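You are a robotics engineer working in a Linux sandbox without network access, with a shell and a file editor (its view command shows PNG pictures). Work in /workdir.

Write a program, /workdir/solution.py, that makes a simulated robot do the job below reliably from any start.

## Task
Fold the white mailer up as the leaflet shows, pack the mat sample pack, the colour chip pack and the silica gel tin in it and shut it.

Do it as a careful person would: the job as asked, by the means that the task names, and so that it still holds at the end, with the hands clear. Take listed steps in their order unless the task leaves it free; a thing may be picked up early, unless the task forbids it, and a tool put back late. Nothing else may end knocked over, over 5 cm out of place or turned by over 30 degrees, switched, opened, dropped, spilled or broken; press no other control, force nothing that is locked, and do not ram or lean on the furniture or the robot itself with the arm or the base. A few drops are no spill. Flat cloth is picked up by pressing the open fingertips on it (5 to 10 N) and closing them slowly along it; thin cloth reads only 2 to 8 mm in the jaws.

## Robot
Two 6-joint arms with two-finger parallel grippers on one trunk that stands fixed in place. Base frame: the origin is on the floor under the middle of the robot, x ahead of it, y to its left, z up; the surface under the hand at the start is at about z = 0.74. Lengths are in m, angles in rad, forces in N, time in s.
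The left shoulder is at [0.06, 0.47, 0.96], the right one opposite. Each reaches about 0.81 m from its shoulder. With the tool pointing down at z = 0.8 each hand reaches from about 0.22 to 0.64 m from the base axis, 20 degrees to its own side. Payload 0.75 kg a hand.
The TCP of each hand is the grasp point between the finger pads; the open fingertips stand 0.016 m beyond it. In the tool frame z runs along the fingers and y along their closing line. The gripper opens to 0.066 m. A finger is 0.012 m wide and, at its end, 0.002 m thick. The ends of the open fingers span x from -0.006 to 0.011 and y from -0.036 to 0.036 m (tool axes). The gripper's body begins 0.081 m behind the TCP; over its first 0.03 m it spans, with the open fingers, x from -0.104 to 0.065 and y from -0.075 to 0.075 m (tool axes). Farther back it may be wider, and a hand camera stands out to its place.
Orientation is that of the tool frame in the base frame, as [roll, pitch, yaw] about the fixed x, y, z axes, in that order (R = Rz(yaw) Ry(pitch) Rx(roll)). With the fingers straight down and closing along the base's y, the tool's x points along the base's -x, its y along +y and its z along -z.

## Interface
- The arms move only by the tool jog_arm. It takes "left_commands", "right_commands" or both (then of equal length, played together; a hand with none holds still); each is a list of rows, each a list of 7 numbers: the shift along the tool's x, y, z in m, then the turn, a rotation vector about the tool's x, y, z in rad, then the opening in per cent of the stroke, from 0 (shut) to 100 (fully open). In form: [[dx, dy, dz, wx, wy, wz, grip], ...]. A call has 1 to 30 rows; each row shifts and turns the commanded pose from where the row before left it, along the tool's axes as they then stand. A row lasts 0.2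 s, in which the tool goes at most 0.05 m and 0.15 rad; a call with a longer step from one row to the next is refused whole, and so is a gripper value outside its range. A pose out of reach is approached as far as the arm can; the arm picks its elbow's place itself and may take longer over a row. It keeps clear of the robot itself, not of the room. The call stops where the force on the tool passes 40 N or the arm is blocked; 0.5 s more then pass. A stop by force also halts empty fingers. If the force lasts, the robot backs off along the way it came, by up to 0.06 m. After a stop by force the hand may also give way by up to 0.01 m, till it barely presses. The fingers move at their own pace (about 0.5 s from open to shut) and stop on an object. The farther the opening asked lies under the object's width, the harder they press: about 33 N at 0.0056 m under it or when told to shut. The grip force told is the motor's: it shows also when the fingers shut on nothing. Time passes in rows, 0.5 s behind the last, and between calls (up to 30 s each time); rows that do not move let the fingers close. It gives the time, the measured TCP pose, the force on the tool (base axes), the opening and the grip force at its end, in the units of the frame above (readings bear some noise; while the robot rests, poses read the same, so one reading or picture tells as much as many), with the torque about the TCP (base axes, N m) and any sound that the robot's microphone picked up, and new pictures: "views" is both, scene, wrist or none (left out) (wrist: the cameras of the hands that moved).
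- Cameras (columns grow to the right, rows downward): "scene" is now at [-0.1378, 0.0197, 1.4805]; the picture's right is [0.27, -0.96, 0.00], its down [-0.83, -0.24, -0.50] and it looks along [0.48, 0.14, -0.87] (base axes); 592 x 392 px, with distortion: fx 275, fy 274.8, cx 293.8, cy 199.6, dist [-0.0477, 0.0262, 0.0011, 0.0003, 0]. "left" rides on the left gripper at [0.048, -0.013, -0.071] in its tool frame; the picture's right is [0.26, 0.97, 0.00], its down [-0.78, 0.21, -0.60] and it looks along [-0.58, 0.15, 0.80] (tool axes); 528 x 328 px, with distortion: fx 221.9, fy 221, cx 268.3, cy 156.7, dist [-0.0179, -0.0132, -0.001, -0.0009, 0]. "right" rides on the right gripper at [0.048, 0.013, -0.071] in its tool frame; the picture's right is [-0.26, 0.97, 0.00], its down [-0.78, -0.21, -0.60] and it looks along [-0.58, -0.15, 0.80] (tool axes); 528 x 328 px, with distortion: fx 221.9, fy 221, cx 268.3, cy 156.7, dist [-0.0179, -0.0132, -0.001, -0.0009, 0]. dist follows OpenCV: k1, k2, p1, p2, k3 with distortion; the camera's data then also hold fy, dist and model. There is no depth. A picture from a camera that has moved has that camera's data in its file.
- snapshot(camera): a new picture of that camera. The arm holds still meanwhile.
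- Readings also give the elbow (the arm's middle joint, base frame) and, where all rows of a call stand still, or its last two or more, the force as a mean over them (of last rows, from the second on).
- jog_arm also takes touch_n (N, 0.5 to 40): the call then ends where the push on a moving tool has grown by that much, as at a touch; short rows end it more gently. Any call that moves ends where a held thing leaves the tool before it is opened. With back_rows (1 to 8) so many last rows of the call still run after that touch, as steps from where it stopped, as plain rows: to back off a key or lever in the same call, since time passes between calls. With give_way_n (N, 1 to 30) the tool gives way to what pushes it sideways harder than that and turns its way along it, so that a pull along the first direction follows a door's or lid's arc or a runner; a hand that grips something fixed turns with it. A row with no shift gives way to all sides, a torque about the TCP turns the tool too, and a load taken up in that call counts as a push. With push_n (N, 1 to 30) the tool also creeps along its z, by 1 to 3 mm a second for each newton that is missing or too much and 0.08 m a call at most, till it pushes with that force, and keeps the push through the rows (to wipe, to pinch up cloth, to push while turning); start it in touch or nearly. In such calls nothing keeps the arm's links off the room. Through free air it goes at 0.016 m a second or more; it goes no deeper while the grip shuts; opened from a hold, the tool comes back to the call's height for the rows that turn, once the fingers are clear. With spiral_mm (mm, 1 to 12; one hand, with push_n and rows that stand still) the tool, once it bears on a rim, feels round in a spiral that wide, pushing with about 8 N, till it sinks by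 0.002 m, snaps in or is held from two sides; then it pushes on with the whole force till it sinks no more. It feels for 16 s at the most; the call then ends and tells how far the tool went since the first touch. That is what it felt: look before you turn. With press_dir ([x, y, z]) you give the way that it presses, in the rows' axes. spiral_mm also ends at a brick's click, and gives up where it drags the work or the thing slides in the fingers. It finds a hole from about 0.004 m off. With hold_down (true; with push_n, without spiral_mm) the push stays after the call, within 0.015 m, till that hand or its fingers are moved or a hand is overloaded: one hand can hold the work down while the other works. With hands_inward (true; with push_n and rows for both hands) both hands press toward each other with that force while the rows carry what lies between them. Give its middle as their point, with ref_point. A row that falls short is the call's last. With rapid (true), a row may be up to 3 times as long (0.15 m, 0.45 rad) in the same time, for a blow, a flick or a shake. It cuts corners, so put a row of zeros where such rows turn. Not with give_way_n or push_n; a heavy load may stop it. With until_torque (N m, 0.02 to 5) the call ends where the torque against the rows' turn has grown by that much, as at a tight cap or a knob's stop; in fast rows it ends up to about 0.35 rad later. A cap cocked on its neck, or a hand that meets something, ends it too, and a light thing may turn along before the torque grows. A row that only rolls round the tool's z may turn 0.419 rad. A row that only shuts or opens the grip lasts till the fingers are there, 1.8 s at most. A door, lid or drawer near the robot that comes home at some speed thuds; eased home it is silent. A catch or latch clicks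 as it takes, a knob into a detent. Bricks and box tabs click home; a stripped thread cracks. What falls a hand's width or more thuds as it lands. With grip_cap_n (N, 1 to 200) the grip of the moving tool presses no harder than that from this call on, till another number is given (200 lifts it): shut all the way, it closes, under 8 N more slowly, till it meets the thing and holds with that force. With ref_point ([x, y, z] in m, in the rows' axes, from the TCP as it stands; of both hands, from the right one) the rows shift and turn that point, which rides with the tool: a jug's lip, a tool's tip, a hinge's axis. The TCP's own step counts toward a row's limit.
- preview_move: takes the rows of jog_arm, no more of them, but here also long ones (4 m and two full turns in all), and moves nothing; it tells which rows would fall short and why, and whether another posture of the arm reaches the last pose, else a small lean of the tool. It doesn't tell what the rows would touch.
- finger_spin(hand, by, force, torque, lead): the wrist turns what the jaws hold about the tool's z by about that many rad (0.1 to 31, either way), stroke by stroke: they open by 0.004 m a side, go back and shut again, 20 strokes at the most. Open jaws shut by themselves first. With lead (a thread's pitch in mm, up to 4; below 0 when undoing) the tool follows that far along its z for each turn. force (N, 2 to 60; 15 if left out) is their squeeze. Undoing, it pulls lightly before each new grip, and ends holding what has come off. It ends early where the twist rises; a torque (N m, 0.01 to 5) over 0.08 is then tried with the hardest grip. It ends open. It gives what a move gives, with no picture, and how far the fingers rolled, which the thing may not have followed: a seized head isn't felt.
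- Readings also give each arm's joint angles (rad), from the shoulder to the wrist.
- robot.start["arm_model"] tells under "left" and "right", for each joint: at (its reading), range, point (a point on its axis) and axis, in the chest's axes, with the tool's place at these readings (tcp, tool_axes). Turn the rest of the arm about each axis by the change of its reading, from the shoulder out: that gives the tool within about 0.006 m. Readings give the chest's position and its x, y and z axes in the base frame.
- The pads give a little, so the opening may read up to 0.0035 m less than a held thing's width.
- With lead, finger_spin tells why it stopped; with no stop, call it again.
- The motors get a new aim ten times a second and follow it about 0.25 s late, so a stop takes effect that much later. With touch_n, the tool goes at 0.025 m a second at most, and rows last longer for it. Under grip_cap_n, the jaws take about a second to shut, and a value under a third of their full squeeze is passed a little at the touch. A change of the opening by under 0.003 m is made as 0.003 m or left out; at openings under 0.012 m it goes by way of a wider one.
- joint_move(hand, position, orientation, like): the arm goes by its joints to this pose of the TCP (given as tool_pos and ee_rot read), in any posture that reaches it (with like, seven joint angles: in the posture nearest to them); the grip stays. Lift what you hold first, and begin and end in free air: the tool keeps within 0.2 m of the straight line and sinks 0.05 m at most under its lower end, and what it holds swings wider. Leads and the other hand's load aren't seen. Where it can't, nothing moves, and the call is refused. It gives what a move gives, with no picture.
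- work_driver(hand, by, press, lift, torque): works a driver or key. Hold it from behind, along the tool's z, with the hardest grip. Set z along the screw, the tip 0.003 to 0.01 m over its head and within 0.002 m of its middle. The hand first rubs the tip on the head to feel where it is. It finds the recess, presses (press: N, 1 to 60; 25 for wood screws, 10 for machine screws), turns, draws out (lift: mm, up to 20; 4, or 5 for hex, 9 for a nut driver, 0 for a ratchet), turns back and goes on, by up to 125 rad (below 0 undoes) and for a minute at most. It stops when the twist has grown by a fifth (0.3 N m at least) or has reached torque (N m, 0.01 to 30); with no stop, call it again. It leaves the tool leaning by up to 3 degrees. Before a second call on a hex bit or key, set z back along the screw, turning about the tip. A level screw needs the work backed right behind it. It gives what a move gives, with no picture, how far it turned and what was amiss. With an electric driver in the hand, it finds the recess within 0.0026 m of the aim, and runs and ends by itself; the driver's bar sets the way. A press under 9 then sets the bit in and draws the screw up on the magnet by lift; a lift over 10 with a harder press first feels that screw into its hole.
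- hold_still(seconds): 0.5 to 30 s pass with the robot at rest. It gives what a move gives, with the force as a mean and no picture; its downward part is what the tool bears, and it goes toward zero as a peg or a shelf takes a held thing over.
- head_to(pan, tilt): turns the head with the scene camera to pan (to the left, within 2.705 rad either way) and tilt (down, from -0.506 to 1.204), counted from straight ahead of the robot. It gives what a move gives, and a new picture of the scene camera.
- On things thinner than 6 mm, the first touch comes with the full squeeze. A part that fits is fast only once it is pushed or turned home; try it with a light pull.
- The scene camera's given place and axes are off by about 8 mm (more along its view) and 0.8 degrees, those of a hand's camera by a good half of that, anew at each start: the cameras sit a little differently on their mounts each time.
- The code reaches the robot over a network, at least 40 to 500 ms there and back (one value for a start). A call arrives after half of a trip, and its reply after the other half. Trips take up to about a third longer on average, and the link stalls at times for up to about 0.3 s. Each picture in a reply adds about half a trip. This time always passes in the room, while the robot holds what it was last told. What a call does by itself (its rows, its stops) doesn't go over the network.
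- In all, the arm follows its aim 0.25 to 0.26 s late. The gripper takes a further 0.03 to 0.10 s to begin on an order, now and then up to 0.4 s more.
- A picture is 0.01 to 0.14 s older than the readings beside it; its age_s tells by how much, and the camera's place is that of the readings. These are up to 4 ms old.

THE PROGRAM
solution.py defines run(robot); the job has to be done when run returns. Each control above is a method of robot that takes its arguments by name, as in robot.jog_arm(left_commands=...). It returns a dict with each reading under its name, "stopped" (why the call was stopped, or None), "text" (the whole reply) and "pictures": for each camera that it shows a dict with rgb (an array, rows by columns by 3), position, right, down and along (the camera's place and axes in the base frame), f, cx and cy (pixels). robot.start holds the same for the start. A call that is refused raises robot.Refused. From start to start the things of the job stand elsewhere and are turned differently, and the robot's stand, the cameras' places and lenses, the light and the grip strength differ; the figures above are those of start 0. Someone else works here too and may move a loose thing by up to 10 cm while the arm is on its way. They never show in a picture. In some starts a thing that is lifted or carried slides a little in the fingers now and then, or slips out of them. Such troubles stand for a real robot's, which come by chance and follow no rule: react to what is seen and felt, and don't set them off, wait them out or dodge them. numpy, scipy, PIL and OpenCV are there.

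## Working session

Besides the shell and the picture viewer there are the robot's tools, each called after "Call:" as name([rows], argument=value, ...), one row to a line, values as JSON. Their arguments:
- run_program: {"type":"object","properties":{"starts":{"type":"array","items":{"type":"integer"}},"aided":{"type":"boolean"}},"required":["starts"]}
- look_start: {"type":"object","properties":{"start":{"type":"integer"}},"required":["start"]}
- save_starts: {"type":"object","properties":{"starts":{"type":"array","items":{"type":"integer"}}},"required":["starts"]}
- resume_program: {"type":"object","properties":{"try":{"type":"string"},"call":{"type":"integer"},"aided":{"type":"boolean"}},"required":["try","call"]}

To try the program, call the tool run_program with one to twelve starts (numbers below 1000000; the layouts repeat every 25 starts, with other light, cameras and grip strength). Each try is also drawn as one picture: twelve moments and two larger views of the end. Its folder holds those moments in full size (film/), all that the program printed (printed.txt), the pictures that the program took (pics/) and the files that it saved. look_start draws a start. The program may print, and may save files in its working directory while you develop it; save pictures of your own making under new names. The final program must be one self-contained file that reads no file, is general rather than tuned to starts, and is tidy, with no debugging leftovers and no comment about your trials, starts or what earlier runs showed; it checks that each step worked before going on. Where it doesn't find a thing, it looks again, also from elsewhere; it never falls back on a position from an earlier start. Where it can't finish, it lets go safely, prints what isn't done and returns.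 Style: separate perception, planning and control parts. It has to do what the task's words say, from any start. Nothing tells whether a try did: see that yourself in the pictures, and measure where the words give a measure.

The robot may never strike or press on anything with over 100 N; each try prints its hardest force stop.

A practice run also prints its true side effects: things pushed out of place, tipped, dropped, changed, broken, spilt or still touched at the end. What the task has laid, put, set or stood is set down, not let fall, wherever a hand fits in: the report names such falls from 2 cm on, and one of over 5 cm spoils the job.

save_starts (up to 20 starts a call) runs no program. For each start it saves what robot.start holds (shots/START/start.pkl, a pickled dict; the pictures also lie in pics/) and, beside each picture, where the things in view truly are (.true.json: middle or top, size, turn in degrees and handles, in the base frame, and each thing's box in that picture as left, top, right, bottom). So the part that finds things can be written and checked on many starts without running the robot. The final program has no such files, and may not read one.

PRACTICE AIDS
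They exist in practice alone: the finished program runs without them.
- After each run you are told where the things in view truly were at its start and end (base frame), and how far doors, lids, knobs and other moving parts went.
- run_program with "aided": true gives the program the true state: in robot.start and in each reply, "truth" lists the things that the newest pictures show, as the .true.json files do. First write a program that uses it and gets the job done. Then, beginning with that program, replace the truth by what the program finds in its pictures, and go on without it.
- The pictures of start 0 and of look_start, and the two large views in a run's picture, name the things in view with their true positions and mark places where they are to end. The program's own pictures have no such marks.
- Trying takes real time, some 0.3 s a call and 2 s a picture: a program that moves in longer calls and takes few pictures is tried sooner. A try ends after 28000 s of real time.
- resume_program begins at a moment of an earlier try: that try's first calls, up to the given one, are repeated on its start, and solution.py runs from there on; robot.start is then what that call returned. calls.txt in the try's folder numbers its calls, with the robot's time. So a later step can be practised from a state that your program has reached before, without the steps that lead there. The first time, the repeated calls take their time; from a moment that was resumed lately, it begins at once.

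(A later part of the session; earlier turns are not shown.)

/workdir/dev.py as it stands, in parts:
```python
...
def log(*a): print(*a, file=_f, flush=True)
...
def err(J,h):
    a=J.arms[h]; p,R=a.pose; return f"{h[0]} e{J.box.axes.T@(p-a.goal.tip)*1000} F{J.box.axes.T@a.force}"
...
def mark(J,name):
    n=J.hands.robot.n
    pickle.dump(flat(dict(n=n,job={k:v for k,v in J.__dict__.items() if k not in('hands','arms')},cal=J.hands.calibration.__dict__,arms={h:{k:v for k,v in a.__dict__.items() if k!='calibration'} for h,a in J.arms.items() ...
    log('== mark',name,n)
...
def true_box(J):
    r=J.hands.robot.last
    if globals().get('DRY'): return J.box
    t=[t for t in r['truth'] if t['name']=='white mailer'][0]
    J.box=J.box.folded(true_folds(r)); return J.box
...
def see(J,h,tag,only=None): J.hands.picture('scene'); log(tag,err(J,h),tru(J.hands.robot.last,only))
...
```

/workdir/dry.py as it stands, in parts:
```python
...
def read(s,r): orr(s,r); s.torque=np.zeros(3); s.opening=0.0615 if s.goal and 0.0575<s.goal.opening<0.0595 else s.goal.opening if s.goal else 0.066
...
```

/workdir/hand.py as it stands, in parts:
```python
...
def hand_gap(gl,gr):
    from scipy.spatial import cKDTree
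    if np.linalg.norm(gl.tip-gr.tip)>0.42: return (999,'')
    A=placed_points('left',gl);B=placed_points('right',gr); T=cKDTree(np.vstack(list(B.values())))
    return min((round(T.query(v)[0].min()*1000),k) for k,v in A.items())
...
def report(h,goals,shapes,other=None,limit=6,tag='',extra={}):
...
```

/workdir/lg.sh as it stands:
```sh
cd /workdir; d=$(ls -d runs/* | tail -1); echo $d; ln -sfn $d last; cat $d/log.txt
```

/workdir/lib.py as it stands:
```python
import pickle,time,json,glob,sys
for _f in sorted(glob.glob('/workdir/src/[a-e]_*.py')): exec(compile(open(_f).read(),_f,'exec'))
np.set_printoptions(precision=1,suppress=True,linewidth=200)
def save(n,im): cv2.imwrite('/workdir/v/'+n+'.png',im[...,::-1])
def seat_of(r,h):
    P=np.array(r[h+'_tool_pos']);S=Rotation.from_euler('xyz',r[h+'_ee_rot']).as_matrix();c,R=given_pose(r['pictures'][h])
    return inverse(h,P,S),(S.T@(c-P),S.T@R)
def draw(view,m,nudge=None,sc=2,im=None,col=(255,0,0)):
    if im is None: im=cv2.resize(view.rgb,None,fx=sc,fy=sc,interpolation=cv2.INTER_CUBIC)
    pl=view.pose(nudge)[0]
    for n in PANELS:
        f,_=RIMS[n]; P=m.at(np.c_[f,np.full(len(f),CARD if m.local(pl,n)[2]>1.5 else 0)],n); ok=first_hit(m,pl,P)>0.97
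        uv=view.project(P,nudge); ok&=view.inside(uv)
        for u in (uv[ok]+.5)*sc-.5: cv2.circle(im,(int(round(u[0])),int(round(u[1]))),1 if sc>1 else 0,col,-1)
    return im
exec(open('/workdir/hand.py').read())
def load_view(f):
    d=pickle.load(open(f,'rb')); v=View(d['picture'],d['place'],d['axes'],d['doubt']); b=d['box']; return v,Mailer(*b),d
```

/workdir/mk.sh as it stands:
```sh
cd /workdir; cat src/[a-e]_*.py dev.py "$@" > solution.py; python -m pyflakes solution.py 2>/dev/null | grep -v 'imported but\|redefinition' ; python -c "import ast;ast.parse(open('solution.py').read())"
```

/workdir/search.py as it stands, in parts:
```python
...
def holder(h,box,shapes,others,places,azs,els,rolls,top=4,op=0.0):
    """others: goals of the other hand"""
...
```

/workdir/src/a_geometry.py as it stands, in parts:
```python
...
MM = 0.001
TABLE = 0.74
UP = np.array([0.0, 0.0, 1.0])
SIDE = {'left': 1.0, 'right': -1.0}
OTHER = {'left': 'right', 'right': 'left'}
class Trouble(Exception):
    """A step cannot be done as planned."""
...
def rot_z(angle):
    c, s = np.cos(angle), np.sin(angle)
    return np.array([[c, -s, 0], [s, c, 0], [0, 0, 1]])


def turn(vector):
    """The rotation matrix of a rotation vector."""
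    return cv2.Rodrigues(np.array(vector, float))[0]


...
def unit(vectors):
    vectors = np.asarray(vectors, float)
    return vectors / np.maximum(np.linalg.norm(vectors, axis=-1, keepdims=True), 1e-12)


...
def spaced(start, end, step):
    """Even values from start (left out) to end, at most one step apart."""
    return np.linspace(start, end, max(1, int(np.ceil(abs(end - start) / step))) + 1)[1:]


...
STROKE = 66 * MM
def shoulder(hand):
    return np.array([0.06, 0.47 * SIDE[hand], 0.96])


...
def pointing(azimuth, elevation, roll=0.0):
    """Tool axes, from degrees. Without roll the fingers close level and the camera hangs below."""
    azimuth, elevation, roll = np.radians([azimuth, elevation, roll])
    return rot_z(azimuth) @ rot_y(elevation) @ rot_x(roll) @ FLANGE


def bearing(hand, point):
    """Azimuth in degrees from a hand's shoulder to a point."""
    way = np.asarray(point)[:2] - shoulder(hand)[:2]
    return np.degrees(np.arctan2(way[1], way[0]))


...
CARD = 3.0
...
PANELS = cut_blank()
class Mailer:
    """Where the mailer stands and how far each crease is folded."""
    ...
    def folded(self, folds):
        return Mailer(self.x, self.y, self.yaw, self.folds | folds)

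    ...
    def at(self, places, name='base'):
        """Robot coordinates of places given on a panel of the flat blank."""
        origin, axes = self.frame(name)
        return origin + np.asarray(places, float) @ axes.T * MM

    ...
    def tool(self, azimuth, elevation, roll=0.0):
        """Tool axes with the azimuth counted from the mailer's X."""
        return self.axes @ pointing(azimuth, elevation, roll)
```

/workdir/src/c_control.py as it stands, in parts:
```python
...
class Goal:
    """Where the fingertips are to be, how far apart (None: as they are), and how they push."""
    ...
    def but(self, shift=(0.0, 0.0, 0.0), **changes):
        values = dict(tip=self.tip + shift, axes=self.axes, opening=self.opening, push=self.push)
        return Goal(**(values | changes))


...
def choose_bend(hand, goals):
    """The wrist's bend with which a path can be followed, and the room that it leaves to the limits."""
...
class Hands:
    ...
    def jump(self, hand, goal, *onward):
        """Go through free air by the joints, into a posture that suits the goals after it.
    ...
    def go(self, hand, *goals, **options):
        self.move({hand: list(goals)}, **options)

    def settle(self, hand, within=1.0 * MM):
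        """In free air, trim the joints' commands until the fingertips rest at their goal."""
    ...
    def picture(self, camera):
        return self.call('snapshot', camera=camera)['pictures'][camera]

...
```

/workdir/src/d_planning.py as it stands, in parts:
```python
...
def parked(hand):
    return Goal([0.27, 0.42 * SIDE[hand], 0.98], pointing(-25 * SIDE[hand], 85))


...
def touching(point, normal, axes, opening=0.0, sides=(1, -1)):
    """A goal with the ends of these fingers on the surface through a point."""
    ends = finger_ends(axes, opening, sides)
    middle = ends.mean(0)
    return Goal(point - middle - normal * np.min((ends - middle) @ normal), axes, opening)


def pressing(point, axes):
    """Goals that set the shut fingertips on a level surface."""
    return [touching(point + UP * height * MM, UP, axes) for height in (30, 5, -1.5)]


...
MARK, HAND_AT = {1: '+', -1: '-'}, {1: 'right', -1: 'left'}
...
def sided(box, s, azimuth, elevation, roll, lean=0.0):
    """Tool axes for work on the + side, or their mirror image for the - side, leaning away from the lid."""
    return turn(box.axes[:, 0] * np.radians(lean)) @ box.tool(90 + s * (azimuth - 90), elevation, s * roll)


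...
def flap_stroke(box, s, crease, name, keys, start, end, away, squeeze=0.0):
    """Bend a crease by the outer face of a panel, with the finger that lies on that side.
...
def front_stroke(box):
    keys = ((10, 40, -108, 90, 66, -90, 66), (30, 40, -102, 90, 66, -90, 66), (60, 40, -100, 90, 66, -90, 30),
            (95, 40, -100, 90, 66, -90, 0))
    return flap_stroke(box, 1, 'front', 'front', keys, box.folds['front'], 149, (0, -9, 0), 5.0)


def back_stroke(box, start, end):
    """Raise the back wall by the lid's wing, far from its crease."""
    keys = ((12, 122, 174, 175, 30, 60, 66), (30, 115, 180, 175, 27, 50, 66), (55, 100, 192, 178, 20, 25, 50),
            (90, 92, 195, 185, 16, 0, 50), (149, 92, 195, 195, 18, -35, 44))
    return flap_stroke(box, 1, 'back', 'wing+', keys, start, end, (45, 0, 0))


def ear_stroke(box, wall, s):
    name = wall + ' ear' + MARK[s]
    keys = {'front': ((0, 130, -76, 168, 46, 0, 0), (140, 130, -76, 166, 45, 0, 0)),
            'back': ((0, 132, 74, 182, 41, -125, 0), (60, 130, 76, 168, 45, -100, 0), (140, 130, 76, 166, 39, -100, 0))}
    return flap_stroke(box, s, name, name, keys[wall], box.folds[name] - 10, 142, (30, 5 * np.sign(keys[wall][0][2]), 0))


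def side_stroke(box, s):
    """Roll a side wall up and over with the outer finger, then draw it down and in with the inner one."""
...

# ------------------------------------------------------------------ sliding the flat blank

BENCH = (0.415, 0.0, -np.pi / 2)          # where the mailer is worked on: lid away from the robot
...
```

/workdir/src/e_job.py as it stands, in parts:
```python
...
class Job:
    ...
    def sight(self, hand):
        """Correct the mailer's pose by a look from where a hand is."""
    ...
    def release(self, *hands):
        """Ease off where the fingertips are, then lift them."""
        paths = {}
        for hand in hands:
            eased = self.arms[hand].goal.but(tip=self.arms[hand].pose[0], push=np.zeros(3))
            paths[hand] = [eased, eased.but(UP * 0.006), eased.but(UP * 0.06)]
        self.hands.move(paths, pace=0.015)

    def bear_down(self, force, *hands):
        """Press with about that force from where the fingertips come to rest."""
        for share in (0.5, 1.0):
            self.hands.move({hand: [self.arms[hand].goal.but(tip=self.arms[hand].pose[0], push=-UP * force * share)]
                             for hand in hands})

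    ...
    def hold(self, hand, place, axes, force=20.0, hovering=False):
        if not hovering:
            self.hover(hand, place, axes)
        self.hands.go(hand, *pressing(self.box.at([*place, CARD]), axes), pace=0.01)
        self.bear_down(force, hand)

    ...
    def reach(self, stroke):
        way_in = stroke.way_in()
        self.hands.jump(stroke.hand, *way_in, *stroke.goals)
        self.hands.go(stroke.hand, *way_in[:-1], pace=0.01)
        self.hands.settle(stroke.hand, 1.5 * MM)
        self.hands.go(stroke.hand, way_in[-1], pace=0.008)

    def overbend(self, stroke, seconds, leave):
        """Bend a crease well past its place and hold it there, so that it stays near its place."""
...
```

View /workdir/v/m.png

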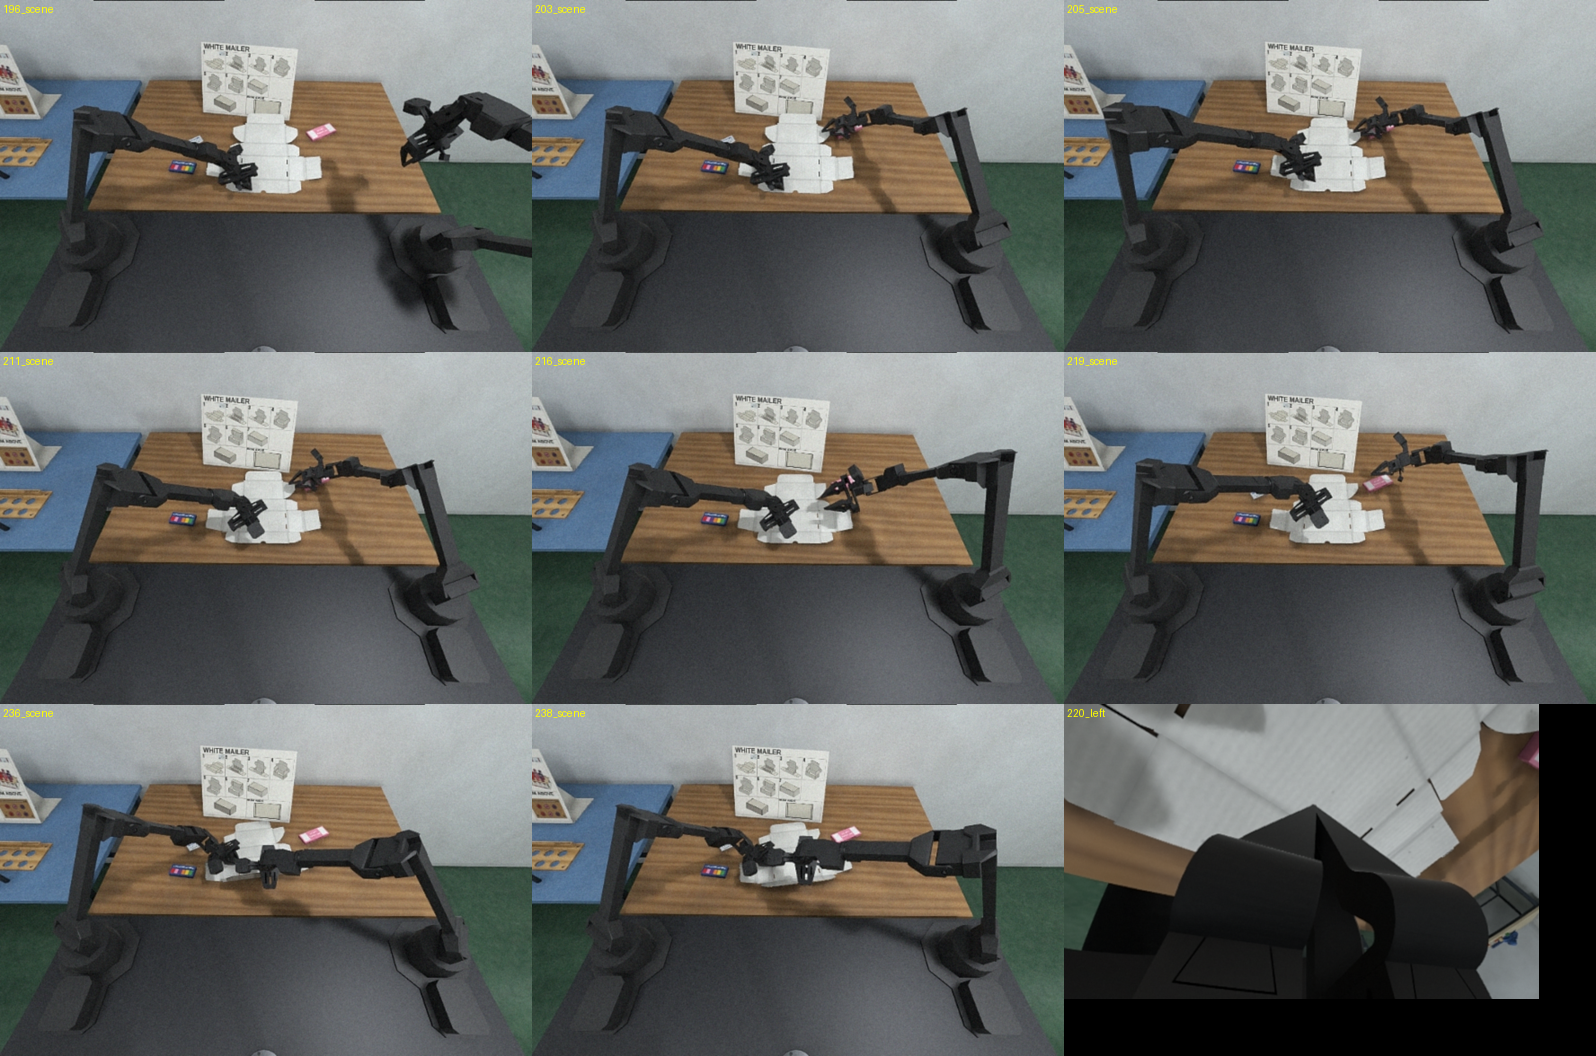

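View /workdir/last/film.png

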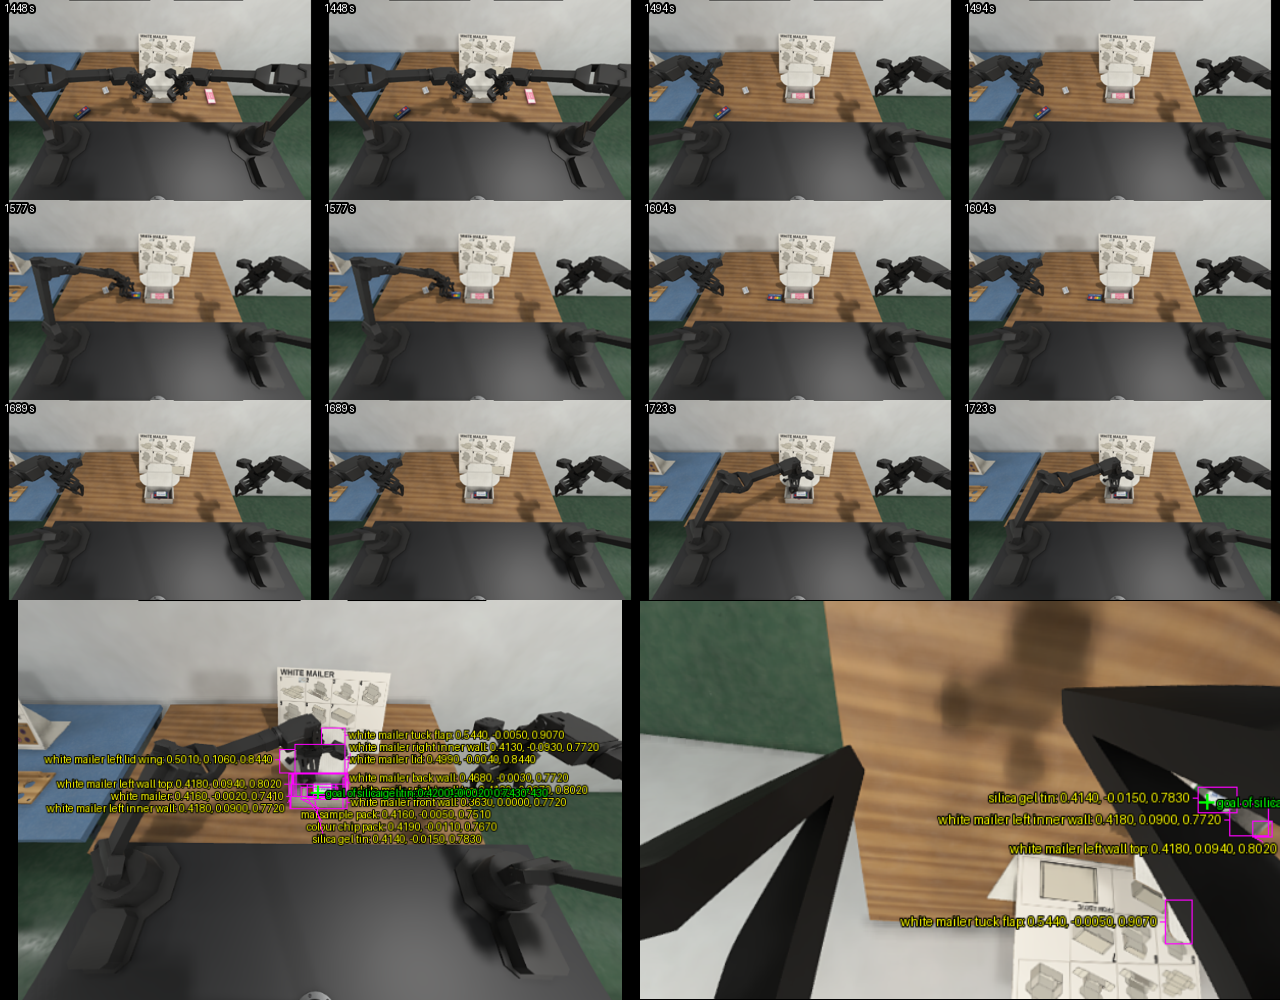

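```bash
cd /workdir
cat > t.py <<'E'
exec(open('lib.py').read())
B=Mailer(0.415,0,-np.pi/2,{'inner+':17,'inner-':17,'front':15})
for hp,ho in (((-35,28),(0,52,90)),((-35,28),(-15,50,90)),((-35,28),(-25,50,90)),((-35,28),(-15,50,-90))):
  hg=touching(B.at([*hp,CARD]),UP,B.tool(*ho))
  print(hp,ho,'bend',choose_bend('left',[hg.but(UP*0.1),hg]),'D405 dir',-B.axes.T@hg.axes[:,0])
  for az,el,X in ((90,66,40),(110,62,40),(120,60,35),(130,58,30)):
    keys = ((10, X, -108, az, el, -90, 66), (30, X, -102, az, el, -90, 66), (60, X, -100, az, el, -90, 30),(95, X, -100, az, el, -90, 0))
    S=flap_stroke(B,1,'front','front',keys,15,149,(0,-9,0),5.0)
    sh=[B.folded({'front':f}) for f in S.folds]
    report('right',S.goals,sh,hg,limit=14,tag=f'   {az},{el},{X} gap {min(hand_gap(hg,g) for g in S.goals)}')
  report('left',[hg]*len(sh),sh,limit=14,tag='   holder')
E
python t.py
```

```text
(-35, 28) (0, 52, 90) bend (-1, np.float64(0.33938268485814904)) D405 dir [ 0. -1.  0.]
   90,66,40 gap (9, 'd405') bend 1 room 0.40 n 21 hand/d405:1@20 rail/deck:6.1@0
   110,62,40 gap (31, 'd405') bend 1 room 0.48 n 21 rail/deck:-5.0@0 tip/front:-3.9@11 d405/deck:14.0@0
   120,60,35 gap (36, 'rail') bend 1 room 0.43 n 21 rail/deck:-7.9@0 tip/front:-4.1@11 d405/deck:-0.8@0 fing/front:5.4@2
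   130,58,30 gap (39, 'rail') bend 1 room 0.30 n 21 d405/deck:-6.8@0 rail/deck:-6.3@0 tip/front:-4.0@11 fing/front:-1.0@0
   holder bend -1 room 0.34 n 21 fing/front:-1.4@20 fing/front ear-:0.5@19 d405/front ear-:6.8@11 rail/front ear-:11.1@18
(-35, 28) (-15, 50, 90) bend (-1, np.float64(0.25501722328097987)) D405 dir [-0.3 -1.   0. ]
   90,66,40 gap (27, 'rail') bend 1 room 0.40 n 21 rail/deck:6.1@0
   110,62,40 gap (47, 'rail') bend 1 room 0.48 n 21 rail/deck:-5.0@0 tip/front:-3.9@11 d405/deck:14.0@0
   120,60,35 gap (47, 'rail') bend 1 room 0.43 n 21 rail/deck:-7.9@0 tip/front:-4.1@11 d405/deck:-0.8@0 fing/front:5.4@2
   130,58,30 gap (49, 'rail') bend 1 room 0.30 n 21 d405/deck:-6.8@0 rail/deck:-6.3@0 tip/front:-4.0@11 fing/front:-1.0@0
   holder bend -1 room 0.26 n 21 fing/front:13.1@20
(-35, 28) (-25, 50, 90) bend (-1, np.float64(0.18339797331954655)) D405 dir [-0.4 -0.9  0. ]
   90,66,40 gap (29, 'rail') bend 1 room 0.40 n 21 rail/deck:6.1@0
   110,62,40 gap (50, 'rail') bend 1 room 0.48 n 21 rail/deck:-5.0@0 tip/front:-3.9@11 d405/deck:14.0@0
   120,60,35 gap (51, 'rail') bend 1 room 0.43 n 21 rail/deck:-7.9@0 tip/front:-4.1@11 d405/deck:-0.8@0 fing/front:5.4@2
   130,58,30 gap (54, 'rail') bend 1 room 0.30 n 21 d405/deck:-6.8@0 rail/deck:-6.3@0 tip/front:-4.0@11 fing/front:-1.0@0
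   holder bend -1 room 0.18 n 21 
(-35, 28) (-15, 50, -90) bend (1, np.float64(0.23663176886152504)) D405 dir [0.3 1.  0. ]
   90,66,40 gap (34, 'cam') bend 1 room 0.40 n 21 rail/deck:6.1@0
   110,62,40 gap (47, 'rail') bend 1 room 0.48 n 21 rail/deck:-5.0@0 tip/front:-3.9@11 d405/deck:14.0@0
   120,60,35 gap (48, 'rail') bend 1 room 0.43 n 21 rail/deck:-7.9@0 tip/front:-4.1@11 d405/deck:-0.8@0 fing/front:5.4@2
   130,58,30 gap (52, 'rail') bend 1 room 0.30 n 21 d405/deck:-6.8@0 rail/deck:-6.3@0 tip/front:-4.0@11 fing/front:-1.0@0
   holder bend 1 room 0.24 n 21 
```

```bash
cd /workdir; cat >> src/a_geometry.py <<'E'


# ------------------------------------------------------------------------ the things to pack

PACK_SIZES = {'mat sample pack': (130, 55, 16), 'colour chip pack': (100, 50, 16), 'silica gel tin': (65, 40, 16)}


class Pack:
    """A box-shaped thing that lies flat, its underside at the height floor, its length along yaw."""

    def __init__(self, name, x, y, yaw, floor=TABLE):
        self.name, self.x, self.y, self.yaw, self.floor = name, x, y, yaw, floor
        self.size = np.array(PACK_SIZES[name]) * MM
        self.origin, self.axes = np.array([x, y, floor]), rot_z(yaw)
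E
python - <<'E'
import re
p='/workdir/src/d_planning.py'; s=open(p).read()
s=s.replace('''    keys = ((10, 40, -108, 90, 66, -90, 66), (30, 40, -102, 90, 66, -90, 66), (60, 40, -100, 90, 66, -90, 30),
            (95, 40, -100, 90, 66, -90, 0))''','''    keys = ((10, 40, -108, 92, 68, -90, 66), (30, 40, -102, 95, 66, -90, 66), (60, 40, -100, 105, 64, -90, 30),
            (95, 40, -100, 110, 62, -90, 0))''')
s=s.replace('''# ------------------------------------------------------------------ sliding the flat blank
''','''# ----------------------------------------------------------------------- carrying a pack

def gripping(pack, half_turns, lean):
    """A goal with the open fingertips beside a pack's long sides, leaning along its length."""
    axes = pointing(np.degrees(pack.yaw) + 180 * half_turns, 90 - lean)
    return Goal(pack.origin + UP * (4 + 5 * np.sin(np.radians(abs(lean)))) * MM, axes, STROKE)


def plan_carry(hand, pack, target, leans=(0, 10, -10, 20, -20, 30, -30, 40, -40)):
    """Grips on a pack where it lies and where it is to lie: the most upright ones that leave the arm room."""
    best = (0.0, None)
    for lean in leans:
        rooms = [max((choose_bend(hand, [grip.but(UP * 0.09), grip])[1], half_turns)
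                     for half_turns in (0, 1) for grip in [gripping(place, half_turns, lean)])
                 for place in (pack, target)]
        merit = min(rooms[0][0], rooms[1][0], 0.35) * (1 - abs(lean) / 100)
        if merit > best[0]:
            best = (merit, (lean, rooms[0][1], rooms[1][1]))
    return best[1]


# ------------------------------------------------------------------ sliding the flat blank
''')
open(p,'w').write(s)
p='/workdir/src/e_job.py'; s=open(p).read()
s+='''
    def carry(self, hand, pack, target):
        plan = plan_carry(hand, pack, target)
        if plan is None:
            raise Trouble(f'the {pack.name} is out of reach')
        grip, lay = gripping(pack, plan[1], plan[0]), gripping(target, plan[2], plan[0])
        self.hands.jump(hand, grip.but(UP * 0.09), grip)
        self.hands.go(hand, grip.but(UP * 0.03), pace=0.015)
        self.hands.settle(hand)
        self.hands.go(hand, grip, pace=0.008)
        self.hands.go(hand, grip.but(opening=0), grip_cap_n=20)
        log('  grip', plan, self.arms[hand].opening, err(self, hand))
        self.hands.go(hand, grip.but(UP * 0.07, opening=0), pace=0.015)
        self.hands.jump(hand, lay.but(UP * 0.07), lay)
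        self.hands.go(hand, lay.but(UP * 0.02, opening=0), lay.but(opening=0), pace=0.01)
        self.hands.go(hand, lay, grip_cap_n=200)
        self.hands.go(hand, lay.but(UP * 0.09), pace=0.015)

    def tip_up(self, hand, angle):
        """Take the raised front wall between the fingers and rock the blank up on its crease."""
        place, axes = self.box.at([-35 * SIDE[hand], -88, CARD / 2], 'front'), self.box.tool(90 - 90 * SIDE[hand], 90)
        crease = self.box.at(PANELS['front'].pivot)
        goals = []
        for tilt in np.r_[0, spaced(0, 90 - self.box.folds['front'] + angle, 4)]:
            swing = turn(self.box.axes[:, 0] * np.radians(tilt))
            sway = turn(self.box.axes[:, 0] * np.radians(max(0, tilt - 90 + self.box.folds['front'])))
            goals.append(Goal(crease + sway @ (place - crease), swing @ axes, 0.0, -UP * 3))
        astride = goals[0].but(opening=0.04, push=np.zeros(3))
        self.hands.jump(hand, astride.but(UP * 0.09), astride, *goals)
        self.hands.go(hand, astride.but(UP * 0.04), astride, pace=0.012)
        self.hands.go(hand, astride.but(opening=0))
        self.hands.go(hand, *goals, pace=0.008)
'''
open(p,'w').write(s)
E
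cat > exp.py <<'E'
RESUME='047_start7/mark_pinched.pkl'
def chk(J):
    if globals().get('DRY'): return
    t=[t for t in J.hands.robot.last['truth'] if t['name']=='white mailer'][0]; assert np.hypot(t['centre'][0]-J.box.x,t['centre'][1]-J.box.y)<0.02,'moved'
def true_pack(J,name):
    if globals().get('DRY'): return Pack(name,0.621,-0.254,0.5)
    J.hands.picture('scene'); T={t['name']:t for t in J.hands.robot.last['truth']}; t=T[name]; b=T['white mailer']['centre']; log(t)
    return Pack(name,t['centre'][0]+J.box.x-b[0],t['centre'][1]+J.box.y-b[1],np.radians(t['yaw']))
def clear(J):
    p=true_pack(J,'mat sample pack'); J.carry('right',p,Pack(p.name,0.42,-0.43,0)); true_pack(J,p.name); mark(J,'clear')
def front(J):
    H=J.hands; B=J.box
    J.hold('left',(-35,28),B.tool(-15,50,-90),24)
    S=front_stroke(J.box); J.reach(S); J.overbend(S,20,[(0,-5,60)]); see(J,'right','front'); log(err(J,'left')); J.release('left'); true_box(J); chk(J); J.sight('right'); B=true_box(J); mark(J,'front')
def back(J):
    H=J.hands; B=J.box
    H.jump('right',parked('right'))
    J.tip_up('left',16); see(J,'left','rocked')
    S=back_stroke(B,10,98); J.reach(S); see(J,'right','under'); chk(J)
    g=J.arms['left'].goal.but(opening=0.04,push=np.zeros(3)); H.go('left',g); H.go('left',g.but(UP*0.08)); see(J,'right','propped')
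    J.hold('left',(-30,-10),B.tool(15,62,90)); see(J,'right','holding')
    J.overbend(S,10,[(70,5,0),(70,5,60)]); J.release('left'); see(J,'right','back'); true_box(J); chk(J); mark(J,'prop')
    J.hold('left',(-145,-25),B.tool(15,52,-45),26)
    S=back_stroke(J.box,J.box.folds['back']-4,149); J.reach(S); J.overbend(S,20,[(70,10,0)]); J.release('left'); see(J,'right','back'); true_box(J); chk(J); mark(J,'back')
def ears(J,s):
    H=J.hands; B=J.box; h=HAND_AT[s]
    H.jump(h,parked(h)); J.hold(OTHER[h],(-45*s,0),sided(B,s,30,80,90))
    for wall in ('front','back'):
        S=ear_stroke(J.box,wall,s); J.reach(S); J.overbend(S,15,[(50*s,0,30),(60*s,0,80)]); see(J,h,wall+' ear'); chk(J); true_box(J)
    J.release(OTHER[h]); H.go(OTHER[h],J.arms[OTHER[h]].goal.but(UP*0.04)); mark(J,'ears'+MARK[s])
def roll(J,s):
    H=J.hands; B=J.box; h=HAND_AT[s]
    S=side_stroke(B,s); J.reach(S)
    for i in range(0,len(S.goals),4): H.go(h,*S.goals[i:i+4],pace=0.008); see(J,h,f'roll {i}',('outer','top','inner'))
def exp(J):
    clear(J); front(J); back(J); ears(J,-1); ears(J,1)
E
sh mk.sh exp.py; python dry.py | grep -v 'pinch_up.*tip/\|bear_down\|release'
```

```text
 call 170 reach:1178 n9 room 0.46 r/rail/deck:3@8
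 call 171 reach:1180 n2 room 0.45 r/rail/deck:5@0
 call 172 overbend:1184 n22 room 0.45 r/tip/front:-4@12
 call 174 overbend:1188 n11 room 0.49 r/tip/front:-4@4
 call 179 tip_up:1220 n1 room 0.36 l/fing/front:-2@0
 call 180 tip_up:1221 n7 room 0.36 l/fing/front:-4@4 l/tip/front:-3@4
 call 183 reach:1180 n6 room 0.16 r/fing/wing+:-1@5
 call 188 hold:1123 n5 room 0.40 l/rail/front ear-:-5@4 l/fing/front:-1@4 l/rail/front:3@4
 call 192 overbend:1184 n37 room 0.16 l/rail/front ear-:-5@0 r/fing/wing+:-2@10 l/fing/front:-1@36 l/cam/lid:1@36 l/cam/wing-:1@36 l/rail/front:3@0
 call 194 overbend:1188 n23 room 0.30 l/rail/front ear-:-5@0 l/fing/front:-1@22 r/fing/wing+:0@10 l/rail/front:3@0
 call 203 reach:1180 n6 room 0.39 r/fing/wing+:0@5
 call 205 overbend:1184 n43 room 0.39 r/fing/wing+:0@2
 call 217 reach:1180 n4 room 0.52 l/fing/front ear-:0@3
 call 218 overbend:1184 n23 room 0.45 l/fing/front ear-:-1@2
 call 220 overbend:1188 n14 room 0.46 l/fing/front ear-:-1@0
 call 223 reach:1180 n4 room 0.31 l/fing/back ear-:-1@3
 call 225 overbend:1184 n31 room 0.31 l/fing/back ear-:-1@0
 call 238 reach:1180 n4 room 0.49 r/fing/front ear+:0@3
 call 239 overbend:1184 n23 room 0.41 r/fing/front ear+:-1@2
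 call 241 overbend:1188 n14 room 0.42 r/fing/front ear+:-1@0
 call 244 reach:1180 n4 room 0.36 r/fing/back ear+:-1@3
 call 246 overbend:1184 n31 room 0.36 r/fing/back ear+:-1@0
```

```bash
cd /workdir; cat > t.py <<'E'
exec(open('lib.py').read()); exec(open('search.py').read())
B=Mailer(0.415,0,-np.pi/2,{'inner+':17,'inner-':17,'front':85})
S=back_stroke(B,10,98); sh=[B.folded({'back':f}) for f in S.folds[::3]+[98]]
holder('left',B,sh,S.goals[::3],[(x,y) for x in(-50,-30,-10) for y in (-15,-5,5,15)],range(-30,61,15),range(50,91,8),range(-180,180,15),top=6)
E
time python t.py
```

```text
  hold (np.float64(5.7), 4, 33, (-50, 5), (60, 66, 150))
  hold (np.float64(4.6), 3, 36, (-10, -5), (60, 74, 150))
  hold (np.float64(4.6), 3, 36, (-50, -5), (60, 74, 150))
  hold (np.float64(4.5), 3, 36, (-30, -5), (60, 74, 150))
  hold (np.float64(4.1), 3, 33, (-30, 5), (60, 66, 150))
  hold (np.float64(3.3), 2, 42, (-50, -15), (60, 82, 150))
real	0m22.535s
user	0m41.900s
sys	0m0.196s
```

```bash
cd /workdir; cat > t.py <<'E'
exec(open('lib.py').read()); exec(open('search.py').read())
B=Mailer(0.415,0,-np.pi/2,{'inner+':17,'inner-':17,'front':85})
S=back_stroke(B,10,76); sh=[B.folded({'back':f}) for f in (10,45,76)]
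holder('left',B,sh,S.goals[::3],[(x,y) for x in(-45,-25) for y in (-5,5,15)],range(0,91,15),range(66,91,6),list(range(60,181,15))+[-165,-150],top=6)
E
time python t.py
```

```text
  hold (np.float64(25.5), 24, 54, (-45, 5), (60, 78, 150))
  hold (np.float64(24.2), 23, 54, (-25, 5), (60, 78, 150))
  hold (np.float64(22.8), 21, 62, (-45, -5), (30, 84, 120))
  hold (np.float64(22.8), 21, 61, (-25, -5), (30, 84, 120))
  hold (np.float64(22.3), 21, 58, (-45, 15), (90, 78, 165))
  hold (np.float64(22.0), 21, 48, (-25, 15), (90, 72, 180))
real	0m6.415s
user	0m10.706s
sys	0m0.232s
```

```bash
cd /workdir; sed -i "s/back_stroke(B,10,98)/back_stroke(B,10,76)/; s/J.hold('left',(-30,-10),B.tool(15,62,90))/J.hold('left',(-35,5),B.tool(60,78,150))/" exp.py; sh mk.sh exp.py; python dry.py | grep -v 'pinch_up.*tip/\|bear_down\|release' | sed -n 5,14p
```

```text
 call 179 tip_up:1220 n1 room 0.36 l/fing/front:-2@0
 call 180 tip_up:1221 n7 room 0.36 l/fing/front:-4@4 l/tip/front:-3@4
 call 183 reach:1180 n6 room 0.16 r/fing/wing+:-1@5
 call 191 overbend:1184 n25 room 0.16 r/fing/wing+:-1@0
 call 193 overbend:1188 n21 room 0.27 r/fing/wing+:0@10
 call 202 reach:1180 n6 room 0.32 r/fing/wing+:0@5
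 call 204 overbend:1184 n49 room 0.32 r/fing/wing+:-2@4
 call 216 reach:1180 n4 room 0.52 l/fing/front ear-:0@3
 call 217 overbend:1184 n23 room 0.45 l/fing/front ear-:-1@2
 call 219 overbend:1188 n14 room 0.46 l/fing/front ear-:-1@0
```

Call:
resume_program(try="047_start7", call=154, aided=true)

```text
start 7: the program ran to its end; ended at 298 s after 1 calls; force stops 0; side effects: none; picture: runs/048_start7/film.png
truly, at the start (base frame, m): white mailer middle [0.354, 0.041, 0.741], turned -92.0 degrees; mat sample pack middle [0.621, -0.254, 0.748], turned 118.0 degrees; white mailer inside top [0.358, 0.041, 0.743], turned -92.0 degrees; colour chip pack middle [0.417, 0.331, 0.748], turned -97.0 degrees; silica gel tin middle [0.554, 0.305, 0.748], turned -56.0 degrees; white mailer left inner wall middle [0.36, 0.237, 0.741], turned to 0.0 degrees (shut 90.0, open 0.0); white mailer right front ear middle [0.269, -0.075, 0.741], turned to -0.0 degrees (shut 90.0, open 0.0); white mailer right outer wall middle [0.351, -0.088, 0.741], turned to -0.0 degrees (shut 90.0, open 0.0); white mailer left wall top middle [0.359, 0.204, 0.741], turned to 0.0 degrees (shut 90.0, open 0.0); white mailer right wall top middle [0.35, -0.122, 0.741], turned to 0.0 degrees (shut 90.0, open 0.0); white mailer right inner wall middle [0.349, -0.155, 0.741], turned to 0.0 degrees (shut 90.0, open 0.0); white mailer front wall middle [0.272, 0.043, 0.741], turned to -0.0 degrees (shut 90.0, open 0.0); white mailer left back ear middle [0.439, 0.156, 0.741], turned to 0.0 degrees (shut 90.0, open 0.0); white mailer left outer wall middle [0.358, 0.17, 0.741], turned to -0.0 degrees (shut 90.0, open 0.0); white mailer left lid wing middle [0.522, 0.145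, 0.741], turned to 0.0 degrees (shut 90.0, open 0.0); white mailer right back ear middle [0.433, -0.079, 0.741], turned to 0.0 degrees (shut 90.0, open 0.0)
truly, at the end (base frame, m): white mailer middle [0.418, 0.002, 0.742], turned -91.0 degrees; mat sample pack middle [0.621, -0.254, 0.748], turned 118.0 degrees; white mailer inside top [0.422, 0.002, 0.743], turned -91.0 degrees; colour chip pack middle [0.417, 0.331, 0.748], turned -97.0 degrees; silica gel tin middle [0.554, 0.305, 0.748], turned -56.0 degrees; white mailer right inner wall middle [0.413, -0.192, 0.751], turned to 16.6 degrees (shut 90.0, open 0.0); white mailer left inner wall middle [0.422, 0.197, 0.75], turned to 16.8 degrees (shut 90.0, open 0.0); white mailer right wall top middle [0.414, -0.16, 0.742], turned to 0.6 degrees (shut 90.0, open 0.0); white mailer left wall top middle [0.422, 0.165, 0.742], turned to 0.1 degrees (shut 90.0, open 0.0); white mailer left front ear middle [0.34, 0.122, 0.749], turned to 0.0 degrees (shut 90.0, open 0.0); white mailer right front ear middle [0.334, -0.114, 0.749], turned to 0.0 degrees (shut 90.0, open 0.0); white mailer right outer wall middle [0.415, -0.127, 0.742], turned to 0.0 degrees (shut 90.0, open 0.0); white mailer left outer wall middle [0.421, 0.131, 0.742], turned to 0.1 degrees (shut 90.0, open 0.0)
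truly, parts that move: white mailer left inner wall turns from 90 (shut) to 0 (open) degrees: 0 at the start, 0 to 36.1 on the way, 16.8 at the end; white mailer right front ear turns from 90 (shut) to 0 (open) degrees: -0 at the start, -0 to -0 on the way, 0 at the end; white mailer right outer wall turns from 90 (shut) to 0 (open) degrees: -0 at the start, -0.2 to -0 on the way, 0 at the end; white mailer left wall top turns from 90 (shut) to 0 (open) degrees: 0 at the start, -0.3 to 1.5 on the way, 0.1 at the end; white mailer right wall top turns from 90 (shut) to 0 (open) degrees: 0 at the start, 0 to 7.8 on the way, 0.6 at the end; white mailer right inner wall turns from 90 (shut) to 0 (open) degrees: 0 at the start, -0.1 to 35.9 on the way, 16.6 at the end; white mailer front wall turns from 90 (shut) to 0 (open) degrees: -0 at the start, -0 to 33 on the way, 14.8 at the end; white mailer left back ear turns from 90 (shut) to 0 (open) degrees: 0 at the start, 0 to 0.1 on the way, 0.1 at the end
```

```bash
cd /workdir; sh lg.sh
```

```text
runs/048_start7
{'name': 'mat sample pack', 'centre': [0.621, -0.254, 0.748], 'size': [0.13, 0.055, 0.016], 'yaw': 118.0, 'tilt': 0, 'foot_top_z': [0.74, 0.756]}
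Traceback (most recent call last):
  File "solution.py", line 1272, in run
    try: exp(J)
         ~~~^^^
  File "solution.py", line 1323, in exp
    clear(J); front(J); back(J); ears(J,-1); ears(J,1)
    ~~~~~^^^
  File "solution.py", line 1297, in clear
    p=true_pack(J,'mat sample pack'); J.carry('right',p,Pack(p.name,0.42,-0.43,0)); true_pack(J,p.name); mark(J,'clear')
                                      ~~~~~~~^^^^^^^^^^^^^^^^^^^^^^^^^^^^^^^^^^^^^
  File "solution.py", line 1194, in carry
    raise Trouble(f'the {pack.name} is out of reach')
<run_path>.Trouble: the mat sample pack is out of reach

calls 155 time 1
```

```bash
cd /workdir; cat > t.py <<'E'
exec(open('lib.py').read())
for s in range(25):
    T={}
    for f in glob.glob(f'shots/{s}/pics/*.true.json'):
        d=json.load(open(f)); d=d if isinstance(d,list) else d.get('things',d)
        for t in d: T[t['name']]=t
    o=[]
    for n in PACK_SIZES:
        if n not in T: o.append('?'); continue
        c=T[n]['centre']; h='left' if c[1]>0 else 'right'
        o.append(f"({c[0]:.2f},{c[1]:+.2f}) d{np.linalg.norm(np.array(c[:2])-shoulder(h)[:2]):.3f} rel{(T[n]['yaw']-bearing(h,c)+90)%180-90:+4.0f}")
    b=T['white mailer']; print(s,f"box({b['centre'][0]:.2f},{b['centre'][1]:+.2f},{b['yaw']:+4.0f})",*o, [(k,np.round(t['centre'],2)) for k,t in T.items() if not k.startswith('white') and k not in PACK_SIZES])
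E
python t.py
```

```text
0 box(0.36,+0.01,-119) (0.51,-0.29) d0.483 rel -25 (0.32,+0.34) d0.285 rel +77 (0.54,+0.23) d0.531 rel +89 []
1 box(0.47,+0.02, +69) (0.34,-0.34) d0.310 rel  -4 (0.38,+0.34) d0.347 rel -68 (0.61,+0.31) d0.570 rel +44 []
2 box(0.32,-0.12,-132) (0.40,-0.42) d0.346 rel +36 (0.42,+0.29) d0.408 rel -27 (0.51,+0.15) d0.555 rel  -3 []
3 box(0.40,+0.15, +96) (0.43,-0.34) d0.390 rel -42 (0.32,+0.41) d0.264 rel +60 (0.51,+0.40) d0.452 rel -36 []
4 box(0.32,+0.01, -81) (0.49,-0.23) d0.494 rel +45 (0.46,+0.31) d0.433 rel +33 (0.33,+0.39) d0.279 rel +29 []
5 box(0.27,+0.03, -99) (0.52,-0.28) d0.498 rel -52 (0.53,+0.23) d0.524 rel +62 (0.36,+0.31) d0.337 rel +65 []
6 box(0.36,-0.04,-142) (0.34,-0.43) d0.280 rel -27 (0.30,+0.26) d0.321 rel +68 (0.55,+0.21) d0.554 rel +84 []
7 box(0.35,+0.04, -92) (0.62,-0.25) d0.601 rel -83 (0.42,+0.33) d0.383 rel -76 (0.55,+0.30) d0.521 rel -38 []
8 box(0.35,+0.10, -87) (0.46,-0.27) d0.449 rel +43 (0.42,+0.38) d0.372 rel +17 (0.55,+0.31) d0.512 rel -58 []
9 box(0.32,-0.07, -99) (0.50,-0.33) d0.457 rel +71 (0.46,+0.30) d0.432 rel -70 (0.56,+0.18) d0.579 rel -23 []
10 box(0.31,-0.03, -94) (0.47,-0.27) d0.453 rel -18 (0.40,+0.36) d0.352 rel -18 (0.53,+0.15) d0.566 rel -70 []
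11 box(0.34,+0.03,-139) (0.36,-0.31) d0.336 rel +49 (0.34,+0.25) d0.356 rel +31 (0.54,+0.30) d0.510 rel +24 []
12 box(0.36,-0.02, -20) (0.39,-0.34) d0.351 rel -30 (0.23,+0.16) d0.351 rel +55 (0.25,+0.24) d0.299 rel +75 []
13 box(0.30,+0.12, -56) (0.41,-0.19) d0.453 rel  +6 (0.28,+0.52) d0.225 rel -51 (0.47,+0.41) d0.419 rel +38 []
14 box(0.37,+0.02,-101) (0.54,-0.28) d0.518 rel +56 (0.35,+0.34) d0.313 rel -68 (0.51,+0.25) d0.502 rel -14 []
15 box(0.39,+0.04, -66) (0.53,-0.23) d0.531 rel +16 (0.46,+0.43) d0.398 rel +31 (0.63,+0.44) d0.572 rel -48 []
16 box(0.43,-0.07,+120) (0.51,-0.35) d0.465 rel +31 (0.35,+0.38) d0.306 rel -24 (0.47,+0.18) d0.505 rel  +4 []
17 box(0.34,+0.16, -74) (0.35,-0.20) d0.395 rel -67 (0.50,+0.46) d0.441 rel +77 (0.61,+0.36) d0.562 rel  +1 []
18 box(0.35,+0.00, -94) (0.62,-0.29) d0.590 rel -14 (0.28,+0.35) d0.251 rel -29 (0.42,+0.30) d0.395 rel +41 []
19 box(0.33,+0.09, -80) (0.46,-0.22) d0.469 rel +33 (0.26,+0.38) d0.214 rel +42 (0.45,+0.34) d0.414 rel  +3 []
20 box(0.29,-0.01, -82) (0.47,-0.28) d0.458 rel +29 (0.33,+0.32) d0.305 rel  -2 (0.44,+0.22) d0.451 rel +60 []
21 box(0.35,+0.12,-112) (0.53,-0.35) d0.487 rel +64 (0.54,+0.27) d0.522 rel -62 (0.44,+0.43) d0.384 rel +84 []
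22 box(0.36,-0.14, -84) (0.48,-0.42) d0.421 rel  -5 (0.45,+0.23) d0.456 rel -21 (0.60,+0.11) d0.650 rel -79 []
23 box(0.27,-0.02, -92) (0.54,-0.40) d0.485 rel +77 (0.27,+0.31) d0.258 rel -42 (0.52,+0.20) d0.532 rel -52 []
24 box(0.33,+0.06, -92) (0.52,-0.26) d0.500 rel +48 (0.49,+0.24) d0.489 rel +54 (0.41,+0.36) d0.370 rel -14 []
```

```bash
cd /workdir; python - <<'E'
p='/workdir/src/e_job.py'; s=open(p).read()
s+='''
    def draw_near(self, hand, pack):
        """Press on a pack that lies too far out, and slide it toward the shoulder."""
        path = pressing(pack.origin + UP * pack.size[2], pointing(bearing(hand, pack.origin) + 35 * SIDE[hand], 55))
        way = 0.1 * unit((shoulder(hand) - pack.origin) * [1, 1, 0])
        self.hands.jump(hand, path[0].but(UP * 0.04), *path, path[-1].but(way))
        self.hands.go(hand, *path, pace=0.01)
        self.bear_down(12.0, hand)
        self.hands.go(hand, self.arms[hand].goal.but(way), pace=0.01)
        self.release(hand)
'''
s=s.replace("+ 35 * SIDE[hand], 55))","- 35 * SIDE[hand], 55))")
open(p,'w').write(s)
p='/workdir/exp.py'; s=open(p).read()
s=s.replace("p=true_pack(J,'mat sample pack'); J.carry","J.draw_near('right',true_pack(J,'mat sample pack')); J.hands.jump('right',parked('right')); p=true_pack(J,'mat sample pack'); J.carry").replace("; log(t)","; log(t['centre'],t['yaw'])")
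s=s.replace("return Pack(name,0.621,-0.254,0.5)","return Pack(name,0.55,-0.254,2.06)")
open(p,'w').write(s)
E
sh mk.sh exp.py; python dry.py | grep -v 'pinch_up.*tip/\|bear_down\|release' | sed -n 1,4p
```

```text
 call 177 reach:1178 n9 room 0.46 r/rail/deck:3@8
 call 178 reach:1180 n2 room 0.45 r/rail/deck:5@0
 call 179 overbend:1184 n22 room 0.45 r/tip/front:-4@12
 call 181 overbend:1188 n11 room 0.49 r/tip/front:-4@4
```

Call:
resume_program(try="047_start7", call=154, aided=true)

```text
start 7: the program ran to its end; ended at 373 s after 34 calls; force stops 1, the hardest at 40 N; side effects: sm box is still touched; sm box front is still touched; picture: runs/049_start7/film.png
truly, at the start (base frame, m): white mailer middle [0.354, 0.041, 0.741], turned -92.0 degrees; mat sample pack middle [0.621, -0.254, 0.748], turned 118.0 degrees; white mailer inside top [0.358, 0.041, 0.743], turned -92.0 degrees; colour chip pack middle [0.417, 0.331, 0.748], turned -97.0 degrees; silica gel tin middle [0.554, 0.305, 0.748], turned -56.0 degrees; white mailer left inner wall middle [0.36, 0.237, 0.741], turned to 0.0 degrees (shut 90.0, open 0.0); white mailer right front ear middle [0.269, -0.075, 0.741], turned to -0.0 degrees (shut 90.0, open 0.0); white mailer right outer wall middle [0.351, -0.088, 0.741], turned to -0.0 degrees (shut 90.0, open 0.0); white mailer left wall top middle [0.359, 0.204, 0.741], turned to 0.0 degrees (shut 90.0, open 0.0); white mailer right wall top middle [0.35, -0.122, 0.741], turned to 0.0 degrees (shut 90.0, open 0.0); white mailer right inner wall middle [0.349, -0.155, 0.741], turned to 0.0 degrees (shut 90.0, open 0.0); white mailer front wall middle [0.272, 0.043, 0.741], turned to -0.0 degrees (shut 90.0,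 open 0.0); white mailer left back ear middle [0.439, 0.156, 0.741], turned to 0.0 degrees (shut 90.0, open 0.0); white mailer left outer wall middle [0.358, 0.17, 0.741], turned to -0.0 degrees (shut 90.0, open 0.0); white mailer left lid wing middle [0.522, 0.145, 0.741], turned to 0.0 degrees (shut 90.0, open 0.0); white mailer right back ear middle [0.433, -0.079, 0.741], turned to 0.0 degrees (shut 90.0, open 0.0)
truly, at the end (base frame, m): white mailer middle [0.443, 0.003, 0.742], turned -76.0 degrees; mat sample pack middle [0.424, -0.427, 0.748], turned 0.0 degrees; white mailer inside top [0.447, 0.004, 0.743], turned -76.0 degrees; colour chip pack middle [0.417, 0.331, 0.748], turned -97.0 degrees; silica gel tin middle [0.554, 0.305, 0.748], turned -56.0 degrees; white mailer front wall middle [0.374, -0.014, 0.765], turned to 52.3 degrees (shut 90.0, open 0.0); white mailer back wall middle [0.524, 0.023, 0.742], turned to 0.0 degrees (shut 90.0, open 0.0); white mailer left outer wall middle [0.413, 0.129, 0.742], turned to 0.3 degrees (shut 90.0, open 0.0); white mailer left back ear middle [0.495, 0.137, 0.742], turned to 0.2 degrees (shut 90.0, open 0.0); white mailer left wall top middle [0.405, 0.162, 0.742], turned to -0.2 degrees (shut 90.0, open 0.0); white mailer left front ear middle [0.347, 0.101, 0.765], turned to 0.0 degrees (shut 90.0, open 0.0); white mailer lid middle [0.603, 0.042, 0.742], turned to 0.0 degrees (shut 90.0, open 0.0); white mailer left lid wing middle [0.577, 0.149, 0.742], turned to 0.0 degrees (shut 90.0, open 0.0); white mailer right outer wall middle [0.474, -0.122, 0.742], turned to 0.0 degrees (shut 90.0, open 0.0); white mailer left inner wall middle [0.397, 0.193, 0.75], turned to 16.5 degrees (shut 90.0, open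 0.0); white mailer right back ear middle [0.551, -0.092, 0.742], turned to 0.2 degrees (shut 90.0, open 0.0)
truly, parts that move: white mailer left inner wall turns from 90 (shut) to 0 (open) degrees: 0 at the start, 0 to 16.8 on the way, 16.5 at the end; white mailer right front ear turns from 90 (shut) to 0 (open) degrees: -0 at the start, -0 to -0 on the way, 0 at the end; white mailer right outer wall turns from 90 (shut) to 0 (open) degrees: -0 at the start, -0 to 0.4 on the way, 0 at the end; white mailer left wall top turns from 90 (shut) to 0 (open) degrees: 0 at the start, -0.2 to 0.1 on the way, -0.2 at the end; white mailer right wall top turns from 90 (shut) to 0 (open) degrees: 0 at the start, 0 to 0.6 on the way, 0.2 at the end; white mailer right inner wall turns from 90 (shut) to 0 (open) degrees: 0 at the start, 0 to 16.6 on the way, 16.6 at the end; white mailer front wall turns from 90 (shut) to 0 (open) degrees: -0 at the start, -0 to 78.3 on the way, 52.3 at the end; white mailer left back ear turns from 90 (shut) to 0 (open) degrees: 0 at the start, 0 to 0.2 on the way, 0.2 at the end
```

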